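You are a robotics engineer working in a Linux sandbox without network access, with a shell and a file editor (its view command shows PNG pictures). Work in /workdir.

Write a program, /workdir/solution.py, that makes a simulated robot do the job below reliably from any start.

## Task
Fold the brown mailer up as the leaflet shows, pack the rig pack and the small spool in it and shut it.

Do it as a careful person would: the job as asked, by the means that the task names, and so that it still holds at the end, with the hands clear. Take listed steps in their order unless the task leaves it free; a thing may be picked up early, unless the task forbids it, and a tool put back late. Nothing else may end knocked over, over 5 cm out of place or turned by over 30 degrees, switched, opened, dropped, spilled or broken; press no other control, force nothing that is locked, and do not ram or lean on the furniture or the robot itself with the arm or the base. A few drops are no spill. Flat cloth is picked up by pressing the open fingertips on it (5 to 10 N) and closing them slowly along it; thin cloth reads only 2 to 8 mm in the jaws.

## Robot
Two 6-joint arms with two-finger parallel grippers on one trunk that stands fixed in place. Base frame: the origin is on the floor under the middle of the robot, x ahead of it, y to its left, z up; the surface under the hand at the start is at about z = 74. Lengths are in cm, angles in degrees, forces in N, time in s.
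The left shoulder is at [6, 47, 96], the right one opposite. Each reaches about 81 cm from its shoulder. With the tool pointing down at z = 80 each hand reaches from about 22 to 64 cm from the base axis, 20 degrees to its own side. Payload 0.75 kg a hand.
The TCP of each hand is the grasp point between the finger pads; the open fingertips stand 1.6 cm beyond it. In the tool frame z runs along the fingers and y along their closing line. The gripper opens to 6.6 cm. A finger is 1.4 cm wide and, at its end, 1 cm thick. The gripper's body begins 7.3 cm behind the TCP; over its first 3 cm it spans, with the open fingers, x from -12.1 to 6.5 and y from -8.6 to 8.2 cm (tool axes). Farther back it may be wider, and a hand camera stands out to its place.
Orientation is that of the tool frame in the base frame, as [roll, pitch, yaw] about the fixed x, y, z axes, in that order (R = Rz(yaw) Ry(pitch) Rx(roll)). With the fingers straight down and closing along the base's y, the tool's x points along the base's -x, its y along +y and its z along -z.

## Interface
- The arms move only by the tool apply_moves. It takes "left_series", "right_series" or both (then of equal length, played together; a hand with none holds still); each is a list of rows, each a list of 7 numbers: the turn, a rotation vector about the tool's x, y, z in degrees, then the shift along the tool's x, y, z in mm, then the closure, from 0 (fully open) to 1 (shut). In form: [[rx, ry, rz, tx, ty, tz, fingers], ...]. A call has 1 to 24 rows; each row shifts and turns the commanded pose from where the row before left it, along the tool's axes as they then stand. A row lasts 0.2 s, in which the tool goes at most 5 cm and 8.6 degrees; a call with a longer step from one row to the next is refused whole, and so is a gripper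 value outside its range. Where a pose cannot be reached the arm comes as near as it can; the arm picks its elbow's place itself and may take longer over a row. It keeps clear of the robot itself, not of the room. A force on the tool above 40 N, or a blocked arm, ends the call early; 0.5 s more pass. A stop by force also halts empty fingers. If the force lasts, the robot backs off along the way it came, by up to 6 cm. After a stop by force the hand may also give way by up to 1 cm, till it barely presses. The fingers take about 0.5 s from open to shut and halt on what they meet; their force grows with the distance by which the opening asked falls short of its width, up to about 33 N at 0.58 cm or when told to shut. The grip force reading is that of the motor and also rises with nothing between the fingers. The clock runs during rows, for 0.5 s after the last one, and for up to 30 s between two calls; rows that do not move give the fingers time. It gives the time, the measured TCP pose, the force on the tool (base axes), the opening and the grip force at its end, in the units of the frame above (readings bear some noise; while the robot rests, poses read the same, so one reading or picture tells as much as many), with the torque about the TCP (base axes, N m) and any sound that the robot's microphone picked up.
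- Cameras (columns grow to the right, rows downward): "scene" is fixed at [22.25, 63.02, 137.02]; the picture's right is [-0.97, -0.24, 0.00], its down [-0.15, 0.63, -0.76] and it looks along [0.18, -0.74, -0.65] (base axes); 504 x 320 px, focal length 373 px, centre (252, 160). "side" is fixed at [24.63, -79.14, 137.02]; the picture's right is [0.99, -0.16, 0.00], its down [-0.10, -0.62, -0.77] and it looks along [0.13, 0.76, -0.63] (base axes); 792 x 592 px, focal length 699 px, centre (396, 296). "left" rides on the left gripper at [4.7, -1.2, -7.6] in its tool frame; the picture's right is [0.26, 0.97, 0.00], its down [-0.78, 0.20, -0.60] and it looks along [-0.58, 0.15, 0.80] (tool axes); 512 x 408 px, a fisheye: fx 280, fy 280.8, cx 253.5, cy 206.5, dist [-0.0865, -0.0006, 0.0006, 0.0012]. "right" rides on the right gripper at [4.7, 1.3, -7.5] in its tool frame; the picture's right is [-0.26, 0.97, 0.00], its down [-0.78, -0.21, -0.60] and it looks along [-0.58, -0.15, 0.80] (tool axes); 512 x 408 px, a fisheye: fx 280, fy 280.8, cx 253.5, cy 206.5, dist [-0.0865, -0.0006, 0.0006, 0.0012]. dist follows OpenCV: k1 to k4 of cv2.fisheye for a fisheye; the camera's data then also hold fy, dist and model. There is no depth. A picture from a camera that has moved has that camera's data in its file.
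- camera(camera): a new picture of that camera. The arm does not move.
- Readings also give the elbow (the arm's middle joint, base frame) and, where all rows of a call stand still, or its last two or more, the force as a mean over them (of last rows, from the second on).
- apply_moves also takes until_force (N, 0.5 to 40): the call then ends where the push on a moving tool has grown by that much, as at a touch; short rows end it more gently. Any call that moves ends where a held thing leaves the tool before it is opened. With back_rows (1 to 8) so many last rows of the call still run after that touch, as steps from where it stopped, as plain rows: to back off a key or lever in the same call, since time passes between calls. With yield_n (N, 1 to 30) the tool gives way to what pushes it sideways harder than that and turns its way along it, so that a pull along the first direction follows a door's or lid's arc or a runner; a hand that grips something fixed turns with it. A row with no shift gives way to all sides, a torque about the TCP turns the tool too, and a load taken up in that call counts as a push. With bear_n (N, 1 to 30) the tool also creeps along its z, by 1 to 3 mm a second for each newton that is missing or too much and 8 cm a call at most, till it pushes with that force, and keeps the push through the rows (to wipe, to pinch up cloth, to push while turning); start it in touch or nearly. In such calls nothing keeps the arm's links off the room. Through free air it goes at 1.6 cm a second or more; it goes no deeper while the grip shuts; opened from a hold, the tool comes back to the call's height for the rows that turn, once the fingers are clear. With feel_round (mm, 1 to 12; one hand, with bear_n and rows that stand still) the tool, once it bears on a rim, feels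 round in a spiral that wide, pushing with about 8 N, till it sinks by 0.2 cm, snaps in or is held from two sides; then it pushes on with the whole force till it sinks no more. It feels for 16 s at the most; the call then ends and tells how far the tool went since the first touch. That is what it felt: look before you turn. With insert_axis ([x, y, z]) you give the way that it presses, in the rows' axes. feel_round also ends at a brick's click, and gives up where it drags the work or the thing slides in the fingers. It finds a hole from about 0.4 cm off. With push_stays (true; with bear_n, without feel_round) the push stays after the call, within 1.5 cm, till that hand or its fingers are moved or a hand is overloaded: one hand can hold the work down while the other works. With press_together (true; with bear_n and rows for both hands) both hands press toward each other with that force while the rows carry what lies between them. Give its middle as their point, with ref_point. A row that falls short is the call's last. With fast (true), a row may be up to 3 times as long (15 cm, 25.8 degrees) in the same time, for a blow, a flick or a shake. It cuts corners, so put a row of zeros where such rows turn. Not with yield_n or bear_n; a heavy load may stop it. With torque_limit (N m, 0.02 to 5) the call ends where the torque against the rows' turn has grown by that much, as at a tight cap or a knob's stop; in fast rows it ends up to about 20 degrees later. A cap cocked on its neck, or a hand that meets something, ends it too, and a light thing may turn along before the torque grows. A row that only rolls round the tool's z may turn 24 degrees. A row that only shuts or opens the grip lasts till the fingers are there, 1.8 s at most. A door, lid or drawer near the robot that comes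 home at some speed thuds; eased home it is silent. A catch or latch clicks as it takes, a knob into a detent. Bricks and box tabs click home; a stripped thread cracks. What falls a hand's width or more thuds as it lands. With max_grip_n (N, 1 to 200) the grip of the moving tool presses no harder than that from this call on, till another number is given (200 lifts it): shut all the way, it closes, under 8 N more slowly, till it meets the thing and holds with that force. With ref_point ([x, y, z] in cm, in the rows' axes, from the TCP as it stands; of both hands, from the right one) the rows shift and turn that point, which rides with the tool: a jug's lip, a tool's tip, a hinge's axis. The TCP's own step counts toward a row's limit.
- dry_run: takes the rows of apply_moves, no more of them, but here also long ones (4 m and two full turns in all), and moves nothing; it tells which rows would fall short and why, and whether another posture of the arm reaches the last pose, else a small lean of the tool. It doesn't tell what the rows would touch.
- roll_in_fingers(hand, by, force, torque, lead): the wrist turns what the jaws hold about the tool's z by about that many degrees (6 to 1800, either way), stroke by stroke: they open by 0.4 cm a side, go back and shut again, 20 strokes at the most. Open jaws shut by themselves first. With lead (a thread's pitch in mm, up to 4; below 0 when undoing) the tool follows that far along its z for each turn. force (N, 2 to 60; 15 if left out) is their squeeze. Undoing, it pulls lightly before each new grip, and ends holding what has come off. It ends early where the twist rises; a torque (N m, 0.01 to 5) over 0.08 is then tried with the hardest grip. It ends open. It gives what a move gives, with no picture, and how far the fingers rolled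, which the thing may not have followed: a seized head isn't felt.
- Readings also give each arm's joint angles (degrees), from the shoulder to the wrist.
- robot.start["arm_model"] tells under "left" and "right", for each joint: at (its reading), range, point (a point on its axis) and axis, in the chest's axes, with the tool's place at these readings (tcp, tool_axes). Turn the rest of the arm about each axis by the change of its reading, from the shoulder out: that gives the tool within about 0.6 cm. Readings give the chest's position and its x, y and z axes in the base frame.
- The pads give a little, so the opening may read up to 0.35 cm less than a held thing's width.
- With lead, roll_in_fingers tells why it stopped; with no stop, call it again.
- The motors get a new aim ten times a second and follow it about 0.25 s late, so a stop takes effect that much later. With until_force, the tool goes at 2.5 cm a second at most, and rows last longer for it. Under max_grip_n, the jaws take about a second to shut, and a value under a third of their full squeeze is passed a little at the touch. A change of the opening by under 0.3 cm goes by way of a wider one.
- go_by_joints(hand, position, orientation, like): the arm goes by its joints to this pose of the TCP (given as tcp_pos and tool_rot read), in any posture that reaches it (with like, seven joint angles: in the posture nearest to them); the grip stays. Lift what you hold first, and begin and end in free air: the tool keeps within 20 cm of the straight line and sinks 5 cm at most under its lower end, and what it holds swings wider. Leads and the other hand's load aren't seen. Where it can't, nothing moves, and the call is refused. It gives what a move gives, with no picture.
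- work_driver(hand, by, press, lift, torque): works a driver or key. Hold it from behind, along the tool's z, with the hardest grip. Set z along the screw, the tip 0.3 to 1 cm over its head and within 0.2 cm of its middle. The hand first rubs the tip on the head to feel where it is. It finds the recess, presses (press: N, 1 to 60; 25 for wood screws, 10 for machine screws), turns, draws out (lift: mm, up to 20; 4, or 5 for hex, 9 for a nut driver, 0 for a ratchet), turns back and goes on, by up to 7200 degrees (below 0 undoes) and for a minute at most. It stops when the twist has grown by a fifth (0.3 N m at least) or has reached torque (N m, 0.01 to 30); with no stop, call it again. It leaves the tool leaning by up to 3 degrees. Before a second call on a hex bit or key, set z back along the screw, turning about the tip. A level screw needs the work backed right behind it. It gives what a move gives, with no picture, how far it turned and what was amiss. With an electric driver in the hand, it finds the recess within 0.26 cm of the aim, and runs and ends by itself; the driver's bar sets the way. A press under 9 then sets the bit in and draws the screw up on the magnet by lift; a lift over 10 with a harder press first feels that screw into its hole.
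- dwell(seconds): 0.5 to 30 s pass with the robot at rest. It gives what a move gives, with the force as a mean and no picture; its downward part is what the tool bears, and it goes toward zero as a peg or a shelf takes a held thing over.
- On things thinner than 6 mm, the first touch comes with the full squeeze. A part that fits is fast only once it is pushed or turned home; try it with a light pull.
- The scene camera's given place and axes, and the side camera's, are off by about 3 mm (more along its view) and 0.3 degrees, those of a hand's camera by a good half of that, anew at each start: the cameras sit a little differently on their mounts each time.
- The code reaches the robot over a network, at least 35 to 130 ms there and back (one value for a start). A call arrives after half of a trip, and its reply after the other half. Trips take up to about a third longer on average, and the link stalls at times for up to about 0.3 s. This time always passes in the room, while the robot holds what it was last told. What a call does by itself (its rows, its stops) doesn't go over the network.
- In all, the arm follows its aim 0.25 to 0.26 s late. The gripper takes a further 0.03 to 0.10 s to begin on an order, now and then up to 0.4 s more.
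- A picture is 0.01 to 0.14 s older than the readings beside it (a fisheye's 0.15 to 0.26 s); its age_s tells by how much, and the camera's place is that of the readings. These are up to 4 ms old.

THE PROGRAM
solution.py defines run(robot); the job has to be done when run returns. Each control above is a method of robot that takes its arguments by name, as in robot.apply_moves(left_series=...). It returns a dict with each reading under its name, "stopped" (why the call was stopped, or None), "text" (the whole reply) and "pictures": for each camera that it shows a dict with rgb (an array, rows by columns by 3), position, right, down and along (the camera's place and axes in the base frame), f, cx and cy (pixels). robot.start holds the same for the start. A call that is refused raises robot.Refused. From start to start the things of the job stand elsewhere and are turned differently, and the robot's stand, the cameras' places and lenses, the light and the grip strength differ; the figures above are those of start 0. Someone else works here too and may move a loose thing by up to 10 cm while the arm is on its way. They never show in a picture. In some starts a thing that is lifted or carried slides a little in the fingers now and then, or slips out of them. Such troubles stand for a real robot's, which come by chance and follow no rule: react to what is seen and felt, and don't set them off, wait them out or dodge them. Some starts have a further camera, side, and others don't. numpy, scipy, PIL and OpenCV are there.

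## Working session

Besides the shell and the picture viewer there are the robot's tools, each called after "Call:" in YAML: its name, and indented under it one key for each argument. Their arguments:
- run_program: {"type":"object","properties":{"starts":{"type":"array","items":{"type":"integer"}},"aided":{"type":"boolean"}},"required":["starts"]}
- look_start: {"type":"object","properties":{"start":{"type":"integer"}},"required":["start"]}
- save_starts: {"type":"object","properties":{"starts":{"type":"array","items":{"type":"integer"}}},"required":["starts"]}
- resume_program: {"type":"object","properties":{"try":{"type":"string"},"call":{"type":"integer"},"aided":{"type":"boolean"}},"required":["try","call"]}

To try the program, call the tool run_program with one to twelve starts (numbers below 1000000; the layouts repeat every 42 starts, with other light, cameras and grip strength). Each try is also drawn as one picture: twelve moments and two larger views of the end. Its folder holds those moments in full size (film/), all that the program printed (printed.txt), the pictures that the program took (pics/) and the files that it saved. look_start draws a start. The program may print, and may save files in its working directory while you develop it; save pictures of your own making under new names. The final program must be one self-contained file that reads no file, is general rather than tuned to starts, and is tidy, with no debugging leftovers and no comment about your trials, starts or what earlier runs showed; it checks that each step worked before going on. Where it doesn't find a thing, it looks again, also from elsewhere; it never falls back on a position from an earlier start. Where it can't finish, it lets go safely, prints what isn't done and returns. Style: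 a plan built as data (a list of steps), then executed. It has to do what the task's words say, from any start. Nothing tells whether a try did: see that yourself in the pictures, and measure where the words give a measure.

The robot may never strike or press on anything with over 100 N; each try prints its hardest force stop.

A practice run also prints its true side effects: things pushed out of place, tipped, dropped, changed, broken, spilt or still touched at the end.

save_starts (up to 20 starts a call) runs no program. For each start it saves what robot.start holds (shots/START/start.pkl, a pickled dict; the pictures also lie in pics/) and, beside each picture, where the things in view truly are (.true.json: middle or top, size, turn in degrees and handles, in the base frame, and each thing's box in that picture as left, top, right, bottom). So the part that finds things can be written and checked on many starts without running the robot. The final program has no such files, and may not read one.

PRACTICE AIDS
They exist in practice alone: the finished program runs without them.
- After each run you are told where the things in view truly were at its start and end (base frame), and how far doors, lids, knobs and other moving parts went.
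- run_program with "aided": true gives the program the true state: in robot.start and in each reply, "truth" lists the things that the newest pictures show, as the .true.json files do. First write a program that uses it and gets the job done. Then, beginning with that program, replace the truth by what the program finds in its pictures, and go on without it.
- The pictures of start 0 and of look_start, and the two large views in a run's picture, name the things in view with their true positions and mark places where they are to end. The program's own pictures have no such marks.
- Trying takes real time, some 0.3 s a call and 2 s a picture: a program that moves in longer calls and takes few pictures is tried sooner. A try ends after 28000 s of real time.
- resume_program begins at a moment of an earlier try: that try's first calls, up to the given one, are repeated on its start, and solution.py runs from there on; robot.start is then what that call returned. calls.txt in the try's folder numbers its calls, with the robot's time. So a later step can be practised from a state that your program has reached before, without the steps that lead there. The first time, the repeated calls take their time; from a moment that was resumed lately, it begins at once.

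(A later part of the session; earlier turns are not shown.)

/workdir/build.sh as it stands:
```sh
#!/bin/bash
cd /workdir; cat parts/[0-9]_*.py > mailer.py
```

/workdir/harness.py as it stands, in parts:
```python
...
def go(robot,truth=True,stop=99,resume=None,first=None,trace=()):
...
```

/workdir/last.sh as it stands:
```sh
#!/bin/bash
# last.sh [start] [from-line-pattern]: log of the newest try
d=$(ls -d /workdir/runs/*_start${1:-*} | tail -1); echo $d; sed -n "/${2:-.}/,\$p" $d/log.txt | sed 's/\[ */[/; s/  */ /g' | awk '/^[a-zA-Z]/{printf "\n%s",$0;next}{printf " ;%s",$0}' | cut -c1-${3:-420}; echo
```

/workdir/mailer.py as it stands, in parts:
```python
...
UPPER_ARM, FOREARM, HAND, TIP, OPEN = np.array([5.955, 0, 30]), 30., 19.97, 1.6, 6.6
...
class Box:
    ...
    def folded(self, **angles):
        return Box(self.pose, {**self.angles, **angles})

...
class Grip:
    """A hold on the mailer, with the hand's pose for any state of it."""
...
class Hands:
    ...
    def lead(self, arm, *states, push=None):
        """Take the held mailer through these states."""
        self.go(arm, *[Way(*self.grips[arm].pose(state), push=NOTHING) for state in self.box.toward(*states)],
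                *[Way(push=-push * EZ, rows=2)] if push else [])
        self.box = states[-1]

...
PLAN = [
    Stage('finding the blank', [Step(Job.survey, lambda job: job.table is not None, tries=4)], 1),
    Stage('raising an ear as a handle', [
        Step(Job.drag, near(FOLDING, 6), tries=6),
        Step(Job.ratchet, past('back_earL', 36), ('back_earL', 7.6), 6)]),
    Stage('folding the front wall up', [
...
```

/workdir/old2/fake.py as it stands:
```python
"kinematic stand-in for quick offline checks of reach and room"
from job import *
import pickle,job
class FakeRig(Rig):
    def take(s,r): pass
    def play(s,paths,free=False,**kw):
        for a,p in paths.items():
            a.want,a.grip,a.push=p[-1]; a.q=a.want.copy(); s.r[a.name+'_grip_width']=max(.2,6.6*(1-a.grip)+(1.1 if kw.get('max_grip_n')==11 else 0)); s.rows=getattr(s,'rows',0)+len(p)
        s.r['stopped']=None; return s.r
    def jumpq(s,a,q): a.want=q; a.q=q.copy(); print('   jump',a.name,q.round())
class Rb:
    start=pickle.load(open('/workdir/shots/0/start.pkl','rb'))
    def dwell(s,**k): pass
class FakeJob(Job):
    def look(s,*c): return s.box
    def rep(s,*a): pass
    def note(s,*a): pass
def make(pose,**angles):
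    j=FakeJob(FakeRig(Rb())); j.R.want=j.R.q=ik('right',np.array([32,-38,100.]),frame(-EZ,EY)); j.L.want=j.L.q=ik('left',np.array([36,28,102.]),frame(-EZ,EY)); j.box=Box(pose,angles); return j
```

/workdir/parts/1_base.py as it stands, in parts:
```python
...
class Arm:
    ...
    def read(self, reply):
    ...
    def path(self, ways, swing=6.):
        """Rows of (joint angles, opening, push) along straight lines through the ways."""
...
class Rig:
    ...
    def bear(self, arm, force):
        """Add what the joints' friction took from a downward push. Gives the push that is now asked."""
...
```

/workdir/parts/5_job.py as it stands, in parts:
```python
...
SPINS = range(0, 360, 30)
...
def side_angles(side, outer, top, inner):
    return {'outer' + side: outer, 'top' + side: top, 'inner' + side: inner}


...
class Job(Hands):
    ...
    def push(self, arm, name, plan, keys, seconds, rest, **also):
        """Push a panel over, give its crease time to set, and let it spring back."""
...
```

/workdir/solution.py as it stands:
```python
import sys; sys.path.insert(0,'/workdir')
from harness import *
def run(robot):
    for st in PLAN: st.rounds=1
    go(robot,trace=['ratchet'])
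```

```bash
cd /workdir && sed -n 1,260p parts/5_job.py
```

```text
# ---------------------------------------------------------------- the moves, as ways

SPINS = range(0, 360, 30)


def straddle_ways(box, name, along, spin, lean, top, tilt, press=19, width=None):
    """Raise a flat panel a little: one finger presses beside its hinge, the other
    squeezes its edge, and the hand tips over about the first one."""
    hinge, azimuth, size = ((along, -5.15), 90, 5.8) if name == 'front' else ((-8.5, along), 0, 4.8)
    reach = size * cosd(box[name]) + CARD / 2 * sind(box[name])
    inset = np.clip(6.15 - reach, .45, .5 + max(box[name], 0) / 25)
    span, tight = min(OPEN, reach + inset + .9), reach + inset - .3
    inward, foot = box.R @ heading(azimuth), box.at(*hinge, 0)

    def at(angle, apart, force, gap, up=0, rows=1):
        across = inward * cosd(angle) - EZ * sind(angle)
        if angle >= 0:
            p = foot + (inset + .85) * inward + CARD * EZ - (apart / 2 + .85) * across
        else:
            p = foot + inset * inward + max(CARD, (apart + .85) * sind(-angle)) * EZ - apart / 2 * across
        return Way(p + (up + .67 * abs(sind(lean))) * EZ, box.tool(azimuth, angle, azimuth + spin, lean), gap,
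                   -force * EZ, rows)
    width, gap = width or tight, tight - 1.1
    last = width - .012 * top
    return ([at(tilt - .5, span, 0, span, 1.5 + size * sind(box[name])), at(tilt - .5, span, 0, span, .6),
             at(tilt, span, press, span, rows=3)], [at(tilt, tight, press, gap, rows=2)],
            [at(angle, width - .012 * angle, press, gap) for angle in np.arange(1, top + 1, 5.)],
            [at(top, last, 0, gap, .3, 2), at(top - 5, last, 0, OPEN, 1), at(0, OPEN, 0, OPEN, 1.5), at(0, OPEN, 0, OPEN, 6)])


def pinch_ways(box, first, name, at, depth, azimuth, sign, slack):
    """Fork a panel, some way in from its edge, and shut on it so that it turns to the first state."""
    p, R = first.pinch(name, at, azimuth, sign)
    edge, up, shut = at + depth * heading(azimuth)[:2], first.panel(name)[0][:, 2], []
    for state in [box] + box.toward(first):
        gap = depth * abs(np.tan(np.radians(first[name] - state[name])))
        shut.append(Way(p + state.on(name, *edge) - first.on(name, *edge) + up * gap / 2, R, gap + CARD, box=state))
    p, gap = shut[0].p, min(shut[0].gap + 2 * slack, OPEN)
    return ([Way(p - (depth + 2) * R[:, 2], R, gap), Way(p, touch=1)],
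            [replace(shut[0], rows=2)] + shut[1:] + [Way(gap=0, rows=2)])


def push_ways(box, name, point, top, rest, axes):
    """The shut fingertips push a panel over to the angle top and let it come back."""
    def at(angle, off=0):
        state, R = box.folded(**{name: angle}), axes(angle)
        p = touching(state, name, point, R, off)
        return Way(np.r_[p[:2], max(p[2], TABLE + lowest(R) + .3)], R, 0, box=state)
    first, last = at(box[name], 1.2), at(rest, 1)
    return ([replace(first, p=first.p - 6 * first.R[:, 2]), first] + [at(a) for a in np.linspace(box[name], top, 14)],
            [at(a) for a in np.linspace(top, rest + 8, 6)] + [last, replace(last, p=last.p - 6 * last.R[:, 2])])


def front_ways(box, along, spin, top, rest):
    """The shut fingertips push the front wall over from behind its upper edge, hard near the end."""
    def at(angle, off=0):
        state, tilt = box.folded(front=angle), np.interp(angle, (40, 80), (4, 10))
        R, depth = box.tool(270, tilt, spin), np.interp(angle, (25, 45), (1, 1.4))
        p = behind(state.on('front', along, -10.95, -CARD / 2), box.R[:, 1], EZ, max(angle, 77 - tilt), depth, R, 0, off)
        push = unit(state.panel('front')[0][:, 2] - EZ) * np.interp(angle, (132, 150), (0, 20))
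        return Way(np.r_[p[:2], max(p[2], TABLE + lowest(R) + .1)], R, 0, push, box=state)
    sweep = lambda a, b, step: [at(angle) for angle in np.linspace(a, b, int(abs(b - a) / step) + 2)]
    first, last = at(box['front'], 1.3), at(rest, 1)
    return ([replace(first, p=first.p + 5 * EZ), first] + sweep(box['front'], top, 8),
            sweep(top, rest + 4, 10) + [last, replace(last, p=last.p + 6 * EZ)])


def recline_ways(box, azimuth, spin, top):
    """The shut fingertips bend the lid back by the end of the tuck flap."""
    def at(angle, off=0):
        state, R = box.folded(lid=angle), box.tool(azimuth, 20, spin)
        edge = state.on('tuck', -2, 26.2, CARD / 2)
        return Way(behind(edge, box.R[:, 1], EZ, 180 - box['back'] - angle, 2.6, R, 0, off), R, 0, box=state)
    first, last = at(box['lid'], 2), at(.45 * top, 1.5)
    return ([replace(first, p=first.p + 4 * EZ), first] + [at(a) for a in np.linspace(box['lid'], top, 9)],
            [at(a) for a in np.linspace(top, top / 2, 4)] + [last, replace(last, p=last.p + 4 * EZ)])


def astride(box, side, along, spin, lean, thickness=1., height=1.):
    """The hand's pose with a finger on either side of a side wall."""
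    return box.at(SIDE[side] * (8.98 - thickness / 2), along, height), box.tool(0, 0, spin, lean)


def side_angles(side, outer, top, inner):
    return {'outer' + side: outer, 'top' + side: top, 'inner' + side: inner}


def side_ways(side, along, spin, lean, raised, level, under):
    """One finger scoops the side flap up and rolls it over; the other stays outside the wall.
    The mailer goes from raised to level meanwhile; the finger comes in below the angle under."""
    sign = SIDE[side]
    outer, top, inner = (raised[name] for name in side_angles(side, 0, 0, 0))
    keys = np.array([[under, top, inner, 42, 0], [25, top + 3, inner + 3, 36, 0], [50, top + 8, inner + 8, 20, 0],
                     [85, top + 18, inner + 18, 12, 2.5], [90, 45, 45, 12, 5.6], [90, 55, 55, 9, 5.2], [90, 68, 67, 3, 4]])
    states, ways = [raised] * 5 + raised.toward(level, count=8) + [level] * 12, []
    for t, box in zip(np.arange(25) / 4, states):
        *angles, tilt, gap = (np.interp(t, range(7), column) for column in keys.T)
        state, tilt = box.folded(**side_angles(side, *angles)), tilt + box['tip']
        R = box.tool(90 - 90 * sign, tilt, spin, lean * np.clip(t - 1.4, 0, 1))
        edge = state.on('inner' + side, sign * 20.95, along, -CARD / 2)
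        p = behind(edge, -sign * box.R[:, 0], box.R[:, 2], max(sum(angles), 80 - tilt), 1.7, R, gap + 1e-6)
        ways.append(Way(np.r_[p[:2], max(p[2], TABLE + .9)], R, gap, step=9, box=state))
    outside = replace(ways[0], p=ways[0].p + 3.5 * sign * raised.R[:, 0], step=3)
    return ([replace(outside, p=outside.p + 5 * EZ), outside, ways[0]], ways[1:17],
            ways[17:] + [Way(*astride(level, side, along, spin, lean, 3.8), 3.8, rows=3, box=ways[-1].box)])


def shut_ways(box, along, spin):
    """One finger brings the lid down while the other curls the tuck flap in behind the front wall."""
    keys = np.array([[box['lid'], box['tuck'], 0, 3.34], [15, 80, 0, 3.34], [30, 95, 0, 3.34], [44, 112, 10, 3.34],
                     [55, 120, 19, 3.34], [68, 116, 20, 2.6], [78, 102, 9, 1.4]])
    ahead, ways = -box.R[:, 1], []
    for t in np.arange(25) / 4:
        lid, tuck, tilt, depth = (np.interp(t, range(7), column) for column in keys.T)
        give = np.r_[ahead[:2], 0] * .022 * max(tuck - 70, 0)
        state, R = box.moved(box.pose - give).folded(lid=lid, tuck=tuck), box.tool(270, tilt, spin)
        across, normal = R[:, 1] * np.sign(R[:, 1] @ ahead), state.panel('lid')[0][:, 2]
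        touch = state.on('tuck', along, 20.96 + depth, -CARD / 2)
        span = touch - state.on('lid', along, 21.1, -CARD / 2)
        gap = min(OPEN, max(span @ across, span @ normal / (across @ normal)) + np.interp(lid, (0, 35), (1.2, 0)))
        ways.append(Way(touch - gap / 2 * across, R, gap, box=state))
    return [[replace(ways[0], p=ways[0].p + 5 * EZ)] + ways + [Way(ways[-1].p + 6 * EZ, box=ways[-1].box)]]


# ---------------------------------------------------------------- the steps

FOLDING, BOXING, CLOSING = (36, 19, -82), (35, 17, -106), (31, 11, -90)     # where the mailer is best worked on
SIGHTS = [((9, -4, 16), 0, 15, 180), ((8, -4, 9), 0, 40, 180), ((5, -6, 14), 50, 30, 150),
          ((12, -2, 11), -40, 30, 210), ((10, -5, 12), 20, 25, 230), ((12, -3, 15), 0, 35, 130)]


THICK = 1.7


@dataclass
class Item:
    name: str
    width: float
    round: bool
    slot: float     # its place along the mailer


PACK, SPOOL = Item('rig pack', 5., False, -3.5), Item('small spool', 5.4, True, 3.4)


class Job(Hands):
    def __init__(self, robot):
        super().__init__(robot)
        self.attempt, self.seated, self.packed = 0, set(), set()

    def overview(self, x=35, y=8):
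        self.park(self.right)
        self.travel(self.left, self.left.posture(np.array([x, y, 100.]), frame(-EZ, EY)), OPEN)
        return [self.eyes.view(name) for name in self.eyes.fixed + ['left']]

    def survey(self):
        """Find the blank, learn the arms' and cameras' errors from it, and map the table."""
        eyes = self.eyes
        eyes.forget()
        views = (self.overview(30, 8 + 10 * (self.attempt - 1)) if self.attempt else
                 [eyes.view(name, picture) for name, picture in self.rig.robot.start['pictures'].items()])
        found = eyes.find_blank(views)
        if not found.good:
            raise Stuck('the blank is not to be seen')
        self.box = found.box
        for view in views:
            eyes.sight(view, self.box)
        for arm in (self.right, self.left):
            self.park(self.other(arm))
            for sight in SIGHTS:
                self.travel(arm, self.sighting(arm, *sight), OPEN)
                views.append(eyes.view(arm.name))
                if eyes.sight(views[-1], self.box):
                    eyes.calibrate(self.box, [eyes.cameras[arm.name]])
            if sum(view.camera.arm is arm for view, _, _ in eyes.shots) < 5:
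                raise Stuck(f'the {arm.name} camera does not agree with the others')
        self.box = blank = eyes.calibrate(self.box, list(eyes.cameras.values()))
        views += self.overview()
        eyes.settle(views)
        if eyes.find_blank(views[-1 - len(eyes.fixed):]).box.apart(blank) > 1.5:
            raise Stuck('the blank was moved')
        self.table = Table(views, blank)

    def sighting(self, arm, place, azimuth, tilt, spin):
        """A posture that looks at the blank from the arm's own side, as near as the arm gets."""
        sign, facing = MIRROR[arm.name], Box([*self.box.pose[:2], -90])
        p = facing.at(sign * place[0], *place[1:])
        R = facing.tool(90 - sign * (90 + azimuth), tilt, spin)
        for back in range(0, 40, 2):
            q = arm.posture(p + back * unit((SHOULDER[arm.name] - p) * [.3, 1, 0]) + [max(30 - p[0], 0), 0, 0], R)
            if q is not None and leeway(q) > 8:
                return q
        raise Stuck('the blank is out of reach')

    def is_at(self, ideal, within):
        return self.box.apart(self.box.moved(self.station(ideal, self.box))) < within

    def drag(self):
        """Two pressing fingertips take the flat blank along, about two thirds as far as they go."""
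        there = self.station(FOLDING, self.box)

        def part():
            off = there - self.box.pose
            return self.box.moved(self.box.pose + off * min(1, 10 / length(off[:2]), 20 / max(abs(off[2]), 1)))

        def plan(x, spin):
            box, goal = self.box, part()
            p, R = box.at(x, 0, CARD), box.tool(0, 0, spin)
            end = p + (goal.at(x, 0, CARD) - p) / .68
            return [[Way(p + 7 * EZ, R, OPEN), Way(p + .8 * EZ), Way(p, push=-10 * EZ, rows=2),
                     Way(end, turn(EZ * (goal.pose[2] - box.pose[2]) / .6) @ R, step=1.5),
                     Way(end + .5 * EZ, push=NOTHING), Way(end + 9 * EZ)]]
        _, (ways,) = self.begin(self.left, plan, product((-1, -5, 3), (0, 180)))
        self.go(self.left, *ways)
        self.box = part()
        self.look()

    def ratchet(self, name, along):
        """One stroke that bends a flat panel further up; it springs back by more than half."""
        arm, angle = self.left, self.box[name]
        force, top = 11, 41 if name != 'front' else 31 if angle < 7 else 36
        plan = lambda spin, lean, *felt: straddle_ways(self.box, name, along, spin, lean, top, -2.5, *felt)
        key, (down, _, _, _) = self.begin(arm, plan, product((0, 180), (0, 15) if name != 'front' else (0,)), [name])
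        self.go(arm, *down)
        press = self.rig.bear(arm, 18)
        self.go(arm, *plan(*key, press)[1], squeeze=force)
        _, _, lift, leave = plan(*key, press, arm.width)
        self.box = self.box.folded(**{name: angle + 10})
        self.go(arm, *lift, squeeze=force, sliding=True)
        self.go(arm, *leave, squeeze=force, sliding=True)
        self.look(**{name: (0, 56)})

    def pinch(self, arm, name, at, keys, route, first=0, slack=.9, but=(), push=None):
        """Pinch a panel and lead the mailer along a route. A key tells the azimuth from which the hand
        comes and how far from there the edge is; first is the panel's turn as the fingers shut."""
        def plan(azimuth, depth, sign):
            start = self.box.folded(**{name: self.box[name] + first})
            states = [start] + start.toward(*route(start))
            return (*pinch_ways(self.box, start, name, np.array(at), depth, azimuth, sign, slack),
                    [Way(*state.pinch(name, at, azimuth, sign), box=state) for state in states[::3] + states[-1:]])
        (azimuth, _, sign), (fork, shut, lead) = self.begin(
            arm, plan, [(*key, sign) for key in keys for sign in (1, -1)], [name, *but])
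        self.go(arm, *fork, free=True)
        self.grips[arm] = Grip(name, lambda state: state.pinch(name, at, azimuth, sign), back=7 if push else 5)
        self.go(arm, *shut)
        if not self.holds(name):
            raise Stuck(f'the {arm.name} hand missed the {name}')
        self.box = lead[0].box
        if push:
            self.lead(arm, *route(self.box), push=push)
            self.look()

    def carry(self):
        """Slide the blank to its place by the raised ear."""
        there = self.station(FOLDING, self.box)

        def route(box):
            up = box.folded(back_earL=88)
            return [up, up.moved(there), up.moved(there).folded(back_earL=52)]
        self.pinch(self.left, 'back_earL', (-11.1, 7.7), [(180, 2.2), (200, 2.3), (160, 2.3)], route, 15)
```

```bash
cd /workdir && sed -n 260,500p parts/5_job.py
```

```text
        self.pinch(self.left, 'back_earL', (-11.1, 7.7), [(180, 2.2), (200, 2.3), (160, 2.3)], route, 15)
        self.lead(self.left, *route(self.box))
        self.let_go(self.left)
        self.box = self.box.folded(back_earL=46)
        self.look(back_earL=(18, 60))

    def push(self, arm, name, plan, keys, seconds, rest, **also):
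        """Push a panel over, give its crease time to set, and let it spring back."""
        _, (over, back) = self.begin(arm, plan, keys, [name])
        before = self.box
        self.go(arm, *over)
        self.wait(seconds)
        self.box = before.folded(**{name: rest}, **also)
        self.go(arm, *back)
        self.look(before, **{name: sorted((before[name], rest * 1.15))})

    def crease_front(self):
        """The right hand presses the right flap on the table while the left folds the front wall far over."""
        def plan(tilt, spin):
            R = self.box.tool(0, tilt, spin)
            p = self.box.at(17.5, 0, CARD + lowest(R, OPEN))
            return [[Way(p + 6 * EZ, R, OPEN), Way(p + .8 * EZ), Way(p, push=-18 * EZ, rows=3)]]
        _, (ways,) = self.begin(self.right, plan, [(15, 90), (25, 90), (5, 90), (50, 270)])
        self.go(self.right, *ways)
        self.grips[self.right] = Grip('flap', None, OPEN)
        self.push(self.left, 'front', lambda spin: front_ways(self.box, 3, spin, 157, 88), product(SPINS), 6, 88,
                  front_earL=-14, front_earR=-14)
        self.park(self.right)

    def raise_back(self):
        """Roll the back wall far over by its ear, then slide the mailer to its next place."""
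        self.park(self.right)
        rolled = dict(back=80, back_earL=0)
        there = self.station(BOXING, self.box.folded(**rolled))

        def route(box):
            up = box.moved([39, np.clip(box.pose[1], 17, 22), -67]).folded(back=95, back_earL=0)
            return [up, up.folded(back=136, back_earL=-17), up, up.folded(**rolled), up.folded(**rolled).moved(there)]
        keys = [(180 - slope, 2.2) for slope in (22, 28, 36)]
        self.pinch(self.left, 'back_earL', (-10.9, 8.6), keys, route, max(58 - self.box['back_earL'], 0), .7)
        states = route(self.box)
        self.lead(self.left, *states[:2])
        self.wait(5)
        self.lead(self.left, *states[2:])
        self.let_go(self.left)
        self.box = self.box.folded(back=73, back_earL=5)
        self.look(back=(0, 84))

    def hold_back(self):
        """The right hand pinches the back wall from its right end, sets it upright and presses it down."""
        keys = [(slope, 6 / cosd(slope)) for slope in (26, 30, 36, 44)]
        self.pinch(self.right, 'back', (7.2, 8.6), keys, lambda box: [box.folded(back=90)], slack=1.5,
                   but=['back_earR', 'lid', 'wingR'], push=16)

    def recline(self):
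        _, (over, back) = self.begin(self.left, lambda *key: recline_ways(self.box, *key, -70),
                                     product((270, 235), SPINS), ['tuck'])
        self.go(self.left, *over)
        self.wait(2)
        self.box = self.box.folded(lid=-44, wingR=22)
        self.go(self.left, *back)
        self.look(lid=(-56, 0), wingR=(0, 30))

    def fold_ear(self, name):
        sign, back = SIDE[name[-1]], name.startswith('back')

        def plan(lean, spin):
            def axes(angle):
                part = np.clip((angle - 15) / 55, 0, 1) if back else 1
                return self.box.tool(90 - sign * (90 + lean[0] * part), 48 + (lean[1] - 48) * part, spin)
            return push_ways(self.box, name, (sign * 11.9, 6.6 if back else -6.6), 152, 80, axes)
        leans = (0, 15), (0, 35), (35, 25), (35, 40), (70, 25)
        self.push(self.left if sign < 0 else self.right, name, plan, product(leans, SPINS), 3, 86)

    def right_front(self):
        """Set the front wall upright."""
        self.push(self.left, 'front', lambda spin: front_ways(self.box, -3.5, spin, 97, 82), product(SPINS), 1, 88)

    def close_side(self, side):
        """Roll a side flap over the ears and squeeze it shut, while the other hand holds the mailer."""
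        arm = self.left if side == 'L' else self.right
        holder, names = self.other(arm), list(side_angles(side, 0, 0, 0))
        if side == 'L':
            level, under, leans = lambda: self.box, 9, (8, 0, 14)
        else:
            there = self.box.pose + [-1, -2, 0]
            level, under, leans = lambda: self.box.moved(there).folded(tip=0), -10, (14, 8, 20, 0, -10, -20)
        key, (scoop, lift, roll) = self.begin(arm, lambda *key: side_ways(side, *key, self.box, level(), under),
                                              product((-.4, -1.1), (180, 0), leans), names)
        box = level()
        if side == 'L':
            self.lead(holder, box.folded(tip=-5, lift=1.05))
            self.go(arm, *scoop)
            self.lead(holder, box, push=16)
            self.go(arm, *lift)
        else:
            self.go(arm, *scoop)
            held = [Way(*self.grips[holder].pose(way.box), step=9) for way in lift]
            self.rig.play({arm: arm.path(lift, 20), holder: holder.path(held, 20)})
            self.box = lift[-1].box
            self.let_go(holder)
            self.go(holder, Way(holder.pose(holder.want)[0] + 1.5 * EZ - 7 * box.R[:, 0]))
        self.go(arm, *roll)
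        p, R = astride(box, side, *key)
        inward = box.tool(90 + 90 * SIDE[side], 8, *key[1:])
        self.box = box.folded(**side_angles(side, 90, 79, 100), front=87, back=90, **{'front_ear' + side: 90, 'back_ear' + side: 90})
        self.go(arm, Way(p, R, 0, rows=2), Way(rows=2))
        self.go(arm, Way(p, inward, push=-5 * EZ, rows=3), Way(p, R, rows=2), Way(p, inward, rows=3),
                Way(p, R, push=NOTHING, rows=2), sliding=True)
        self.go(arm, Way(gap=3, rows=3), Way(p + 7.5 * EZ))
        self.look(self.box.folded(**side_angles(side, 51, 56, 35)), box)

    def seat(self, side):
        """Press a side wall's top strip till its tab clicks into the base."""
        arm, clicks = self.left if side == 'L' else self.right, self.rig.clicks

        def plan(*key):
            p, R = astride(self.box, side, *key, 1.05, 6.15)
            return [[Way(p + 2.5 * EZ, R, 0), Way(p + .5 * EZ), Way(p, push=-(28 + 3 * self.attempt) * EZ, rows=4), Way(rows=3),
                     Way(p + .3 * EZ, push=NOTHING, rows=2), Way(p + 5 * EZ)]]
        _, (ways,) = self.begin(arm, plan, product((-.4,), (180, 0), (8, 14, 0, 20)))
        self.go(arm, *ways)
        self.box = self.box.folded(**side_angles(side, 90, 91, 89))
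        self.look(**{'top' + side: (63, 91)})
        if self.rig.clicks > clicks or self.box['top' + side] > 84:
            self.seated.add(side)

    def take_wall(self, arm, side):
        """Pinch a finished side wall from above."""
        def plan(*key):
            p, R = astride(self.box, side, *key)
            return [[Way(p + 7.5 * EZ, R, 3.4), Way(p)]]
        self.park(self.other(arm))
        key, (ways,) = self.begin(arm, plan, [(-1, 180, 14)], [*side_angles(side, 0, 0, 0), 'front_ear' + side, 'back_ear' + side])
        self.go(arm, *ways)
        self.grips[arm] = Grip('wall', lambda state: astride(state, side, *key), 3, 6.5)
        self.go(arm, Way(gap=0, rows=4))

    def tip_up(self):
        """Raise the mailer's right end by its left wall and bring it within the right arm's reach."""
        self.take_wall(self.left, 'L')
        tipped = self.box.folded(tip=10)
        self.lead(self.left, tipped, tipped.moved(self.station(np.add(CLOSING, (1, 2, 0)), tipped)))
        self.look()

    def pack_ways(self, item, place, grasp_spin, spin, lean):
        """Pick an item up from above and lay it in the mailer, with the jaws across the mailer's width."""
        box, R0 = self.box, hand_axes(0, 0, grasp_spin, lean)
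        swing, tips = wrap(box.pose[2] + spin - grasp_spin), lowest(R0) + .2
        R1 = turn(EZ * swing) @ R0
        ahead = lambda R: R[:, 2] * [1, 1, 0] / -R[2, 2] * (THICK / 2 - tips)
        p0, p1 = place[:3] + ahead(R0) + (tips - THICK / 2) * EZ, box.at(item.slot, 0, CARD + .2 + tips) + ahead(R1)
        above = p1 + 7 * (EZ - .5 * R1[:, 2]) / (1 - .5 * R1[2, 2])
        lifted = np.r_[p0[:2], p0[2] + 3.5]
        carry = [Way(np.r_[(lifted + (above - lifted) * part)[:2], min(above[2], lifted[2] + 9 * part)],
                     turn(EZ * swing * part) @ R0, touch=-1) for part in np.arange(1, 7) / 6]
        return ([Way(p0 - 8 * R0[:, 2], R0, OPEN), Way(p0, step=1.5)],
                [Way(lifted, gap=item.width, step=1.5)] + carry + [Way(p1, step=1.5, touch=-1)],
                [Way(gap=item.width + .7, rows=3), Way(above), Way(above + 5 * EZ)])

    def pack(self, item):
        arm = self.right
        self.park(self.left)
        place = self.find_item(item)
        for _ in range(3):
            spins = range(0, 360, 20) if item.round else (place[3], place[3] + 180)
            keys = product(spins, (270, 90), (0, 10, -10, 18, -18, 25, -25, 32, -32, 40))
            key = self.approach(arm, lambda *key: self.pack_ways(item, place, *key), keys, ['boards', 'base'])
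            before, place = place, self.find_item(item, place)
            if length(place[:2] - before[:2]) < 1.5:
                break
        else:
            raise Stuck(f'the {item.name} does not stay in its place')
        key = (key[0] if item.round else key[0] + wrap(2 * (place[3] - key[0])) / 2, *key[1:])
        down, _, _ = self.pack_ways(item, place, *key)
        self.go(arm, *down, free=True)
        self.go(arm, Way(gap=0, rows=4))
        if abs(arm.width - item.width) > .6:
            raise Stuck(f'the hand missed the {item.name}')
        _, carry, leave = self.pack_ways(item, place, *key)
        self.go(arm, *[replace(way, gap=0) for way in carry[:-1]])
        self.look()
        _, carry, leave = self.pack_ways(item, place, *key)
        self.go(arm, *carry[-2:])
        self.go(arm, *leave)
        self.packed.add(item.name)

    def hold_lid(self):
        keys = [(slope, 7.1 / cosd(slope)) for slope in (10, 22, 34)]
        self.box = self.box.folded(wingR=0)
        self.pinch(self.right, 'lid', (5.6, 15.5), keys, lambda box: [box.folded(lid=-8)], slack=2,
                   but=['wingR', 'tuck'], push=6)

    def fold_wing(self, side, top):
        sign = SIDE[side]

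        def plan(azimuth, tilt, spin):
            R = self.box.tool(90 - sign * (90 + azimuth), tilt, spin)
            return push_ways(self.box, 'wing' + side, (sign * 11.3, 16.4), top, 85, lambda angle: R)
        self.push(self.left if sign < 0 else self.right, 'wing' + side, plan,
                  product((0, -20, 20), (50, 65, 80), (0, 90, 180, 270)), 3, 92)

    def fold_tuck(self):
        def plan(lean, spin):
            R = self.box.tool(*lean, spin)
            return push_ways(self.box, 'tuck', (-4, 24.4), 118, 62, lambda angle: R)
        self.push(self.left, 'tuck', plan, product([(180, 35), (180, 55), (150, 35)], range(0, 360, 45)), 2, 56)

    def hold_tuck(self):
        keys = [(azimuth, 3.2 / sind(azimuth)) for azimuth in (90, 115, 135)]
        self.pinch(self.left, 'tuck', (-2, 23), keys, lambda box: [box], slack=1.3, push=12)
        self.let_go(self.right)

    def tuck_in(self):
        """The right hand props the back wall while the left brings the lid down."""
        def plan(azimuth, spin):
            R, behind_it = self.box.tool(azimuth, 58, spin), self.box.R[:, 1]
            p = touching(self.box, 'back', (4.5, 9.3), R, -.1)
            return [[Way(p + 3 * behind_it - 4 * R[:, 2], R, 0), Way(p + 1.5 * behind_it), Way(p)]]
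        self.let_go(self.left)
        _, (ways,) = self.begin(self.right, plan, product((15, 30, 45), range(0, 360, 45)), ['back'])
        self.go(self.right, *ways)
        self.grips[self.right] = Grip('prop', None, 0, 8)
        _, (ways,) = self.begin(self.left, lambda *key: shut_ways(self.box, *key), product((3,), (90, 270)), ['tuck', 'lid'])
        before = self.box
        self.box = before.folded(lid=73, tuck=95)
        self.go(self.left, *ways, sliding=True)
        self.look(before, before.folded(lid=49, tuck=65), lid=(30, 90))

    def press_lid(self):
        def plan(spin):
            p, R = self.box.at(0, -3.3, 6.1), self.box.tool(0, 0, spin)
            return [[Way(p + 6 * EZ, R, 0), Way(p + 2.4 * EZ), Way(p, step=.5), Way(push=-26 * EZ, rows=5), Way(rows=3),
                     Way(p + .4 * EZ, push=NOTHING, rows=2), Way(p + 8 * EZ)]]
        _, (ways,) = self.begin(self.left, plan, product((0, 90, 180, 270)), ['lid', 'tuck'])
        self.go(self.left, *ways)
        self.box = self.box.folded(lid=90, tuck=90)
        self.park(self.right)
        self.look(lid=(48, 90))
```

```bash
cd /workdir && ./last.sh 13 "^hold_back" 300; ./last.sh 2 "^hold_back" 300; ls old old2 tools; ls runs | tail -5; ls runs/076_start13 | tr '\n' ' ' | cut -c1-1500
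```

```text
/workdir/runs/076_start13

hold_back c198 ; 30,6.93,1  ; @208 back=90 
recline c211 ; 270,180  ; @223 lid=-39 wR=11 <wR+6>
fold_ear back_earL c226 ; 35,25,330  ; @236 beL=84 
fold_ear front_earL c239 ; 0,15,300  ; @248 36.0,16.1,-104 feL=54 
fold_ear front_earL c251 ; 0,15,300  ; @260 feL=81 
close_side L c263 ; -0.4,180,14  ; @266 front=77  ; @278 front=87 oL=53 tL=37 iL=69 TILT1 <tL+20 iL-26>
FAILED closing the left side
end call 281 t=406 real=516/444

/workdir/runs/076_start2

hold_back c186 ; 30,6.93,1  ; @196 back=90 
recline c199 ; 270,210  ; @211 lid=-43 wR=20 
fold_ear back_earL c214 ; 35,25,330  ; @224 beL=86 
fold_ear front_earL c227 ; 0,15,300  ; @236 lid=-40 feL=82 
close_side L c239 ; -1.1,180,8  ; @242 front=76  ; @254 front=87 oL=51 tL=37 iL=67 <tL+21 iL-24>
FAILED closing the left side
end call 257 t=383 real=486/422

old:
core.py
exp.py
fake.py
geo.py
job.py

old2:
core.py
dev.py
exp.py
fake.py
geo.py
job.py

tools:
an1.py
an2.py
an3.py
an4.py
common.py
fit0.py
fr.py
lay.py
mont.py
summ.py
top.py
074_start2
075_start13
075_start2
076_start13
076_start2
calls.txt ck_000.pkl ck_030.pkl ck_042.pkl ck_054.pkl ck_065.pkl ck_077.pkl ck_089.pkl ck_101.pkl ck_116.pkl ck_127.pkl ck_138.pkl ck_149.pkl ck_169.pkl ck_181.pkl ck_198.pkl film film.png log.txt look_032.pkl look_040.pkl look_044.pkl look_052.pkl look_056.pkl look_063.pkl look_067.pkl look_075.pkl look_079.pkl look_087.pkl look_091.pkl look_099.pkl look_103.pkl look_114.pkl look_118.pkl look_125.pkl look_129.pkl look_136.pkl look_140.pkl look_147.pkl look_151.pkl look_157.pkl look_164.pkl look_172.pkl look_179.pkl look_186.pkl look_196.pkl look_201.pkl look_208.pkl look_216.pkl look_223.pkl look_229.pkl look_236.pkl look_241.pkl look_248.pkl look_253.pkl look_260.pkl look_266.pkl look_278.pkl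 pics printed.txt solution.py table.png 
```

View /workdir/start0/pics/000_side.png

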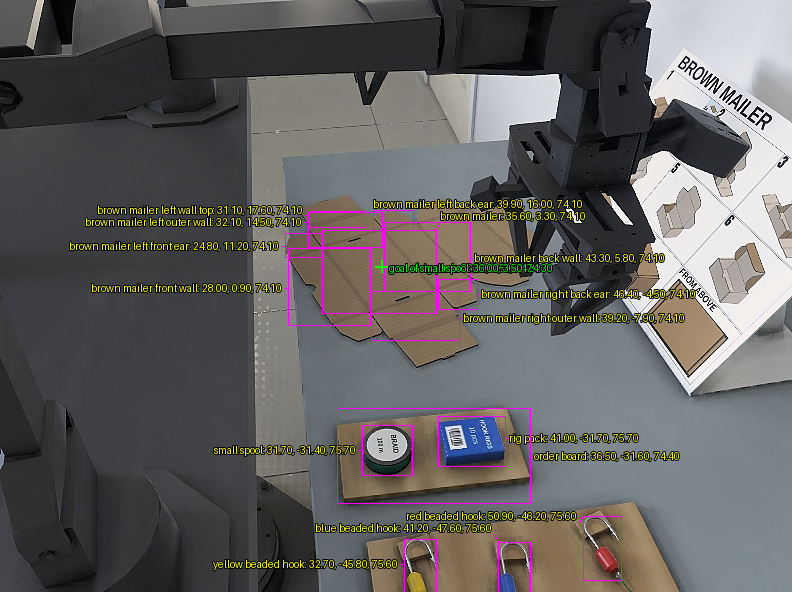

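```bash
cd /workdir && grep -n "def " old2/job.py | tr '\n' ' ' | cut -c1-2500; echo; for r in 061 062 067; do ls -d runs/${r}_*; done; cat runs/061_start13/solution.py | head -70; cat runs/061_start13/printed.txt | cut -c1-220 | tail -30
```

```text
4:def way(p,R=None,grip=None,**more): return dict(p=p,R=R,grip=grip,**more) 5:def arm_points(a,q,grip): 9:def apart(A,B): 12:def raised(a,q,lift): 21:    def __init__(s,rig): 23:    def look(s,*cams): 28:    def note(s,A=None): 34:    def rep(s,tag,a=None): 37:    def other(s,a): 40:    def room(s,a,q,grip,box,other,skip=-1,ignore=()): 43:    def rate(s,a,ways,flip,ignore=()): 56:    def best(s,a,options,ignore=(),enough=1.5): 65:    def start(s,a,options,ignore=(),enough=1.5): 70:    def travel(s,a,q,grip=None): 90:    def hop(s,a,q,depth=2): 96:    def go(s,a,*ways,**kw): 100:    def park(s,a): s.travel(a,a.solve(np.array([32,-SIGN[a.name]*30,96.]),frame(-EZ,EY))) 101:    def wait(s,t): s.rig.take(s.rig.robot.dwell(seconds=t)) 103:    def straddle_ways(s,box,panel,along,spin,top,lean,width=None): 107:        def at(th,w,F,g,up=0,**k): 115:    def ratchet(s,panel,alongs,goal,leans=(0,)): 128:    def pinched(s,box,states,panel,at,edge,az,sign,slack=.9): 138:    def grasp(s,a,fork,shut): 141:    def drag(s,pose,near=1.5,turned=4): 154:    def front(s,top=128): 159:    def back_ways(s,pose,ear,x,gam,sign,top=136,bent=-17): 165:    def back(s,pose): 170:    def release(s,a,back=5,gap=2.8): 172:    def hold(s,side): 181:    def hold_back(s): 190:    def let_go(s): 192:    def push_ways(s,panel,point,top,hand,rest,force=lambda e:0): 194:        def at(angle,off=0): 201:    def push(s,panel,options,seconds=3,a=None): 204:    def press(s): 210:    def front_ways(s,along,spin,top,rest): 212:        def at(angle,off=0): 219:    def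 crease(s,top=157): 222:    def lid_ways(s,az,spin,top): 224:        def at(angle,off=0): 229:    def recline(s,top=-70): 231:    def nudge(s,top=97): 233:    def carry(s,pose): 239:    def ear(s,ear,top=152): 243:                def hand(e): 248:    def wall_grip(s,box,side,along,spin,lean,w=1.,z=1.): 250:    def side_ways(s,side,along,spin,lean,boxes,depth=1.7): 265:    def take_wall(s): 270:    def shift(s,*boxes): 273:    def second(s,pose): 285:    def seat(s,a,side,key): 288:    def rock(s,a,side,key): 293:    def hold_lid(s,angle=-8): 301:    def wing(s,side,top=156): 308:    def tuck(s,top=118): 314:    def hold_tuck(s): 322:    def prop(s): 329:    def shut_ways(s,along,spin): 341:    def shut(s): 350:def touching(box,panel,at,R,off=0,finger=None): 356:def behind(edge,inward,slope,depth,R,width,off=0): 361:def between(a,b,n=None): 366:def resume(robot,name='s13'): 369:def fresh(robot,name='s1'): 375:def resume_held(robot): 384:de

runs/061_start13
runs/062_start13
runs/067_start13
import sys; sys.path.insert(0,'/workdir')
from job import *
def run(robot):
    j=resume_held(robot); j.foot=62
    try:
        j.side('L')
    except Stuck as e: print('STUCK',e); j.look()
resumed 317 [-0.3 -0.6 -1.2] w0.0/17 [ 0  0 -3] wingR=23 back=90 lid=-40 front=88 fearR=-13 fearL=81 bearL=89 [  35.1   17.2 -109. ] 
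  choice (-0.4, 180, 8) False (1.9, 'lid')
raised 326 [ 0.1  0.  -0.2] w0.3/22 [-4  1 -2] outerR=3 back=86 [  35.2   17.3 -109. ] TILT 6
lowered 328 [0.1 0.  0. ] w0.3/21 [-3  0 12] outerR=1 back=90 innerL=4 topL=5 outerL=9 [  35.1   17.1 -109. ] 
side 19 333 [-0.   0.2  0.1] w5.5/0 [-1  1  4] front=84 fearL=90 innerL=12 topL=72 outerL=90 [  35.    17.1 -109. ] 
side 27 335 [0.2 0.3 0.2] w4.0/0 [ 0 -3  4] innerL=36 topL=94 outerL=88 [  35.    17.1 -109. ] 
low 336 [0.1 0.1 0.3] w3.8/0 [-1 -3  6] innerL=54 [  35.    17.1 -109. ] 
squeeze 338 [-0.8  0.2  0.1] w0.9/21 [-8  2  1] front=86 innerL=110 topL=70 outerL=90 [  35.   17. -109.] 
tilt 6 339 [0.5 0.1 0.1] w1.3/21 [ 7  5 -2] innerL=108 topL=67 [  35.   17. -109.] 
tilt 12 341 [0.5 0.1 0.2] w1.8/21 [6 1 4] innerL=105 topL=65 [  35.    17.1 -109. ] 
tilt 0 342 [-0.2  0.1  0.1] w0.9/21 [-3 -3  2] innerL=110 topL=70 [  35.    17.1 -109. ] 
tilt -6 344 [0.  0.2 0.1] w1.3/22 [-4 -5  5] innerL=101 topL=79 [  35.    17.1 -109. ] 
tilt 0 346 [0.1 0.1 0.1] w0.9/21 [ 0  2 -2] innerL=104 topL=76 [  35.    17.1 -109. ] 
tilt 8 347 [0.5 0.1 0.1] w1.5/21 [ 7  5 -4] lid=-39 innerL=105 topL=74 [  34.9   17.2 -109. ] 
tilt 0 349 [-0.1  0.1  0.1] w0.9/21 [-2 -4  3] innerL=101 topL=79 [  34.9   17.2 -109. ] 
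down 351 [-0.1  0.1  0.3] w0.9/21 [-1 -2 13]  [  34.9   17.2 -109. ] 
open 353 [ 0.1 -0.1 -0. ] w3.0/0 [0 0 2]  [  34.9   17.2 -109. ] 
left 354 [-0.2  0.1 -0.2] w3.0/0 [-1  0 -1]  [  34.9   17.2 -109. ] 
```

```bash
cd /workdir && python - <<'E'
import re
p='parts/5_job.py'; s=open(p).read()
s=s.replace("""[90, 55, 55, 9, 5.2], [90, 68, 67, 3, 4]])
    states, ways""","""[90, 55, 55, 9, 5.2], [90, 68, 67, 3, 4]])
    if outer > 30:
        keys[:6] = np.linspace([outer - 10, top, inner, 12, 5.6], keys[5], 6)
    states, ways""")
s=s.replace("""        self.go(self.right, *ways)
        self.grips[self.right] = Grip('flap', None, OPEN)
""","""        self.go(self.right, *ways)
        self.grips[self.right] = Grip('flap', None, OPEN)
        self.rig.bear(self.right, 20)
""")
s=s.replace("""        self.push(self.left if sign < 0 else self.right, name, plan, product(leans, SPINS), 3, 86)
""","""        sagged = dict(front=78) if name == 'front_earL' else {}
        self.push(self.left if sign < 0 else self.right, name, plan, product(leans, SPINS), 3, 86, **sagged)
""")
s=s.replace("""        if side == 'L':
            self.lead(holder, box.folded(tip=-5, lift=1.05))
""","""        if side == 'L':
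            self.lead(holder, box.folded(tip=-5, lift=1.05) if box['outerL'] < 30 else box)
""")
s=s.replace("""self.look(self.box.folded(**side_angles(side, 51, 56, 35)), box)""",
"""self.look(*(self.box.folded(**side_angles(side, 51, *sprung)) for sprung in ((56, 35), (37, 67))), box)""")
open(p,'w').write(s)
E
./build.sh; cat > solution.py <<'E'
import sys; sys.path.insert(0,'/workdir')
from harness import *
def run(robot):
    for st in PLAN: st.rounds=min(st.rounds,2)
    go(robot,trace=['close_side','seat','tuck_in','press_lid'])
E
sed -n 244,292p old2/job.py; OMP_NUM_THREADS=1 python fake.py 13 | cut -c1-110
```

```text
                    k=np.clip((e-15)/55,0,1) if sy>0 else 1
                    return s.box.tool(mirror(180+(lean[0]-180)*k),48+(lean[1]-48)*k,spin)
                options[lean,spin]=s.push_ways(ear,(sx*11.9,sy*6.6),top,hand,80)
        s.push(ear,options,a=s.L if sx<0 else s.R)
    def wall_grip(s,box,side,along,spin,lean,w=1.,z=1.):
        sx=SIDE[side]; return box.at(sx*(8.98-w/2),along,z),box.tool(0,0,spin,lean)
    def side_ways(s,side,along,spin,lean,boxes,depth=1.7):
        """boxes: the box at the scoop and once the outer wall is up"""
        sx=SIDE[side]; ways=[]; outer,top,inner=[s.box.angles.get(n+side,0) for n in('outer','top','inner')]
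        keys=np.array([[-10 if sx>0 else 9,top,inner,42,0],[25,top+3,inner+3,36,0],[50,top+8,inner+8,20,0],[85,top+18,inner+18,12,2.5],[90,45,45,12,5.6],[90,55,55,9,5.2],[90,68,67,3,4.]])
        level=[boxes[0]]+between(*boxes,8)
        for i,t in enumerate(np.arange(0,len(keys)-.9,.25)):
            outer,top,inner,tilt,w=[np.interp(t,range(len(keys)),k) for k in keys.T]; box=level[np.clip(i-4,0,8)]; inward=-sx*box.R[:,0]
            b=box.folded(**{'outer'+side:outer,'top'+side:top,'inner'+side:inner}); P,o=b.panel('inner'+side)
            R=box.tool(90-90*sx,tilt+box.angles.get('tip',0),spin,lean*np.clip(t-1.4,0,1)); across=R[:,1]*np.sign(R[:,1]@inward)
            slope=max(outer+top+inner,80-tilt-box.angles.get('tip',0)); corners=[across*(w/2+k)+R[:,0]*x for k in(0,.85) for x in(-.67,.67)]
            touch=P@[sx*20.95,along,-.15]+o-depth*(box.up*sind(slope)-inward*cosd(slope)); n=inward*sind(slope)+box.up*cosd(slope)
            corner=max(corners,key=lambda c:c@n); corner=corner-(corner@box.R[:,1])*box.R[:,1]
            p=touch-corner; p[2]=max(p[2],TABLE+.9); ways.append(way(p,R,G(w),box=b,under=box))
        first=ways[0]['p']+3.5*sx*boxes[0].R[:,0]
        return [way(first+5*EZ,ways[0]['R'],1),way(first)]+ways+[way(*s.wall_grip(box,side,along,spin,lean,3.8),G(3.8),box=b,under=box,rows=3)]
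    def take_wall(s):
        a=s.L; box=s.box; options={}
        for along,lean in((-.4,8),(-1,14),(-1,0)):
            p,R=s.wall_grip(box,'L',along,180,lean); options[along,180,lean]=[way(p+7.5*EZ,R,G(3.4)),way(p,R,G(3.4))]
        s.held=s.start(a,options,('outerL','topL','innerL','fearL','bearL')); s.go(a,options[s.held][1]); s.go(a,dict(grip=1,rows=4),max_grip_n=200); s.rep('took')
    def shift(s,*boxes):
        states=sum((between(u,v) for u,v in zip((s.box,)+boxes,boxes)),[])
        s.go(s.L,*[way(*s.wall_grip(b,'L',*s.held),1) for b in states]); s.box=boxes[-1]; s.look('left'); s.rep('shifted')
    def second(s,pose):
        a=s.R; boxes=s.box,Box(pose,s.box.angles).folded(tip=0)
        options={(along,spin,lean):s.side_ways('R',along,spin,lean,boxes) for along in(-.4,-1.1) for spin in(180,0) for lean in(0,8,14,20,-10,-20)}
        key=s.start(a,{k:v[::2]+v[-1:] for k,v in options.items()},('outerR','topR','innerR')); ways=options[key]
        s.go(a,*ways[1:3]); s.rep('under',a)
        for lo,hi in((3,11),(11,19)):
            s.rig.play({a:s.rig.line(a,[dict(w,step=9) for w in ways[lo:hi]],ang=20),s.L:s.rig.line(s.L,[way(*s.wall_grip(w['under'],'L',*s.held),1,step=9) for w in ways[lo:hi]],ang=20)})
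            s.box=ways[lo:hi][-1]['under']; s.look('right'); s.rep(f'side {hi}',a)
        p,R=s.L.goal; s.go(s.L,dict(grip=G(3),rows=3),way(p-6.5*R[:,2]),way(p-8*R[:,2]-7*s.box.R[:,0])); s.rep('free',a)
        s.go(a,*ways[19:]); s.look('right'); s.rep('low',a)
        s.rock(a,'R',key)
        s.seat(a,'R',key)
    def seat(s,a,side,key):
        p,R=s.wall_grip(s.box,side,*key,1.05,6.15)
        s.go(a,way(p+2*EZ,R,1),way(p+.5*EZ,R,1),way(p,push=-28*EZ,rows=4),dict(rows=3)); s.rep('seated',a); s.go(a,way(p+.3*EZ,push=0*EZ,rows=2),way(p+5*EZ)); s.look(); s.rep('left',a)
    def rock(s,a,side,key):
        box=s.box; along,spin,lean=key; p,R=s.wall_grip(box,side,*key); inward=box.tool(90+90*SIDE[side],8,spin,lean)
        s.go(a,way(p,R,1,rows=2),dict(rows=2),max_grip_n=200); s.rep('squeeze',a)
        s.go(a,way(p,inward,push=-5*EZ,rows=3),way(p,R,rows=2),way(p,inward,rows=3),way(p,R,push=0*EZ,rows=2)); s.rep('rocked',a)
        s.go(a,dict(grip=G(3),rows=3),way(p+7.5*EZ)); s.look(a.name)
None 19.283336639404297 1449
drag 1.5 joints (3, 180) [ 37.4  14.4 -76. ]
ratchet back_earL 1.5 joints (180, 0) [ 36.  19. -82.]
ratchet back_earL 1.5 joints (180, 0) [ 36.  19. -82.]
ratchet back_earL 1.5 joints (180, 0) [ 36.  19. -82.]
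ratchet back_earL 1.5 joints (180, 0) [ 36.  19. -82.]
ratchet front 1.5 joints (0, 0) [ 36.  19. -82.]
ratchet front 1.5 joints (0, 0) [ 36.  19. -82.]
ratchet front 1.5 joints (0, 0) [ 36.  19. -82.]
crease_front 1.4 joints (15, 90) [ 36.  19. -82.]
crease_front 0.9 stand (0,) [ 36.  19. -82.]
raise_back -0.1 table (144, 2.2, 1) [ 36.  19. -82.]
hold_back 1.4 joints (30, (6.928203230275509), 1) [  35.   17. -106.]
recline 1.5 joints (235, 210) [  35.   17. -106.]
fold_ear back_earL 1.4 joints ((35, 25), 330) [  35.   17. -106.]
fold_ear front_earL 1.5 joints ((0, 15), 300) [  35.   17. -106.]
right_front 1.5 joints (240,) [  35.   17. -106.]
close_side L 1.4 joints (-0.4, 180, 8) [  35.   17. -106.]
seat L 1.5 joints (-0.4, 180, 8) [  35.   17. -106.]
tip_up 1.3 mailer (-1, 180, 14) [  35.   17. -106.]
fold_ear back_earR 1.3 joints ((70, 25), 240) [ 32.  13. -90.]
fold_ear front_earR 1.4 stand ((35, 25), 180) [ 32.  13. -90.]
close_side R 1.3 mailer (-0.4, 180, 14) [ 32.  13. -90.]
seat R 1.5 joints (-0.4, 180, 14) [ 31.  11. -90.]
pack rig pack -0.0 mailer ((82.0), 270, 25) [ 31.  11. -90.]
pack small spool 0.3 mailer (160, 270, 10) [ 31.  11. -90.]
hold_lid 1.4 joints (34, (8.564147434377729), 1) [ 31.  11. -90.]
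fold_wing L 1.4 joints (-20, 65, 180) [ 31.  11. -90.]
fold_tuck 1.5 joints ((180, 55), 180) [ 31.  11. -90.]
hold_tuck 1.4 joints (135, (4.525483399593904), 1) [ 31.  11. -90.]
fold_wing R 1.5 joints (0, 65, 270) [ 31.  11. -90.]
tuck_in 1.3 mailer (15, 270) [ 31.  11. -90.]
tuck_in 1.4 joints (3, 90) [ 31.  11. -90.]
press_lid 1.5 joints (90,) [ 31.  11. -90.]
```

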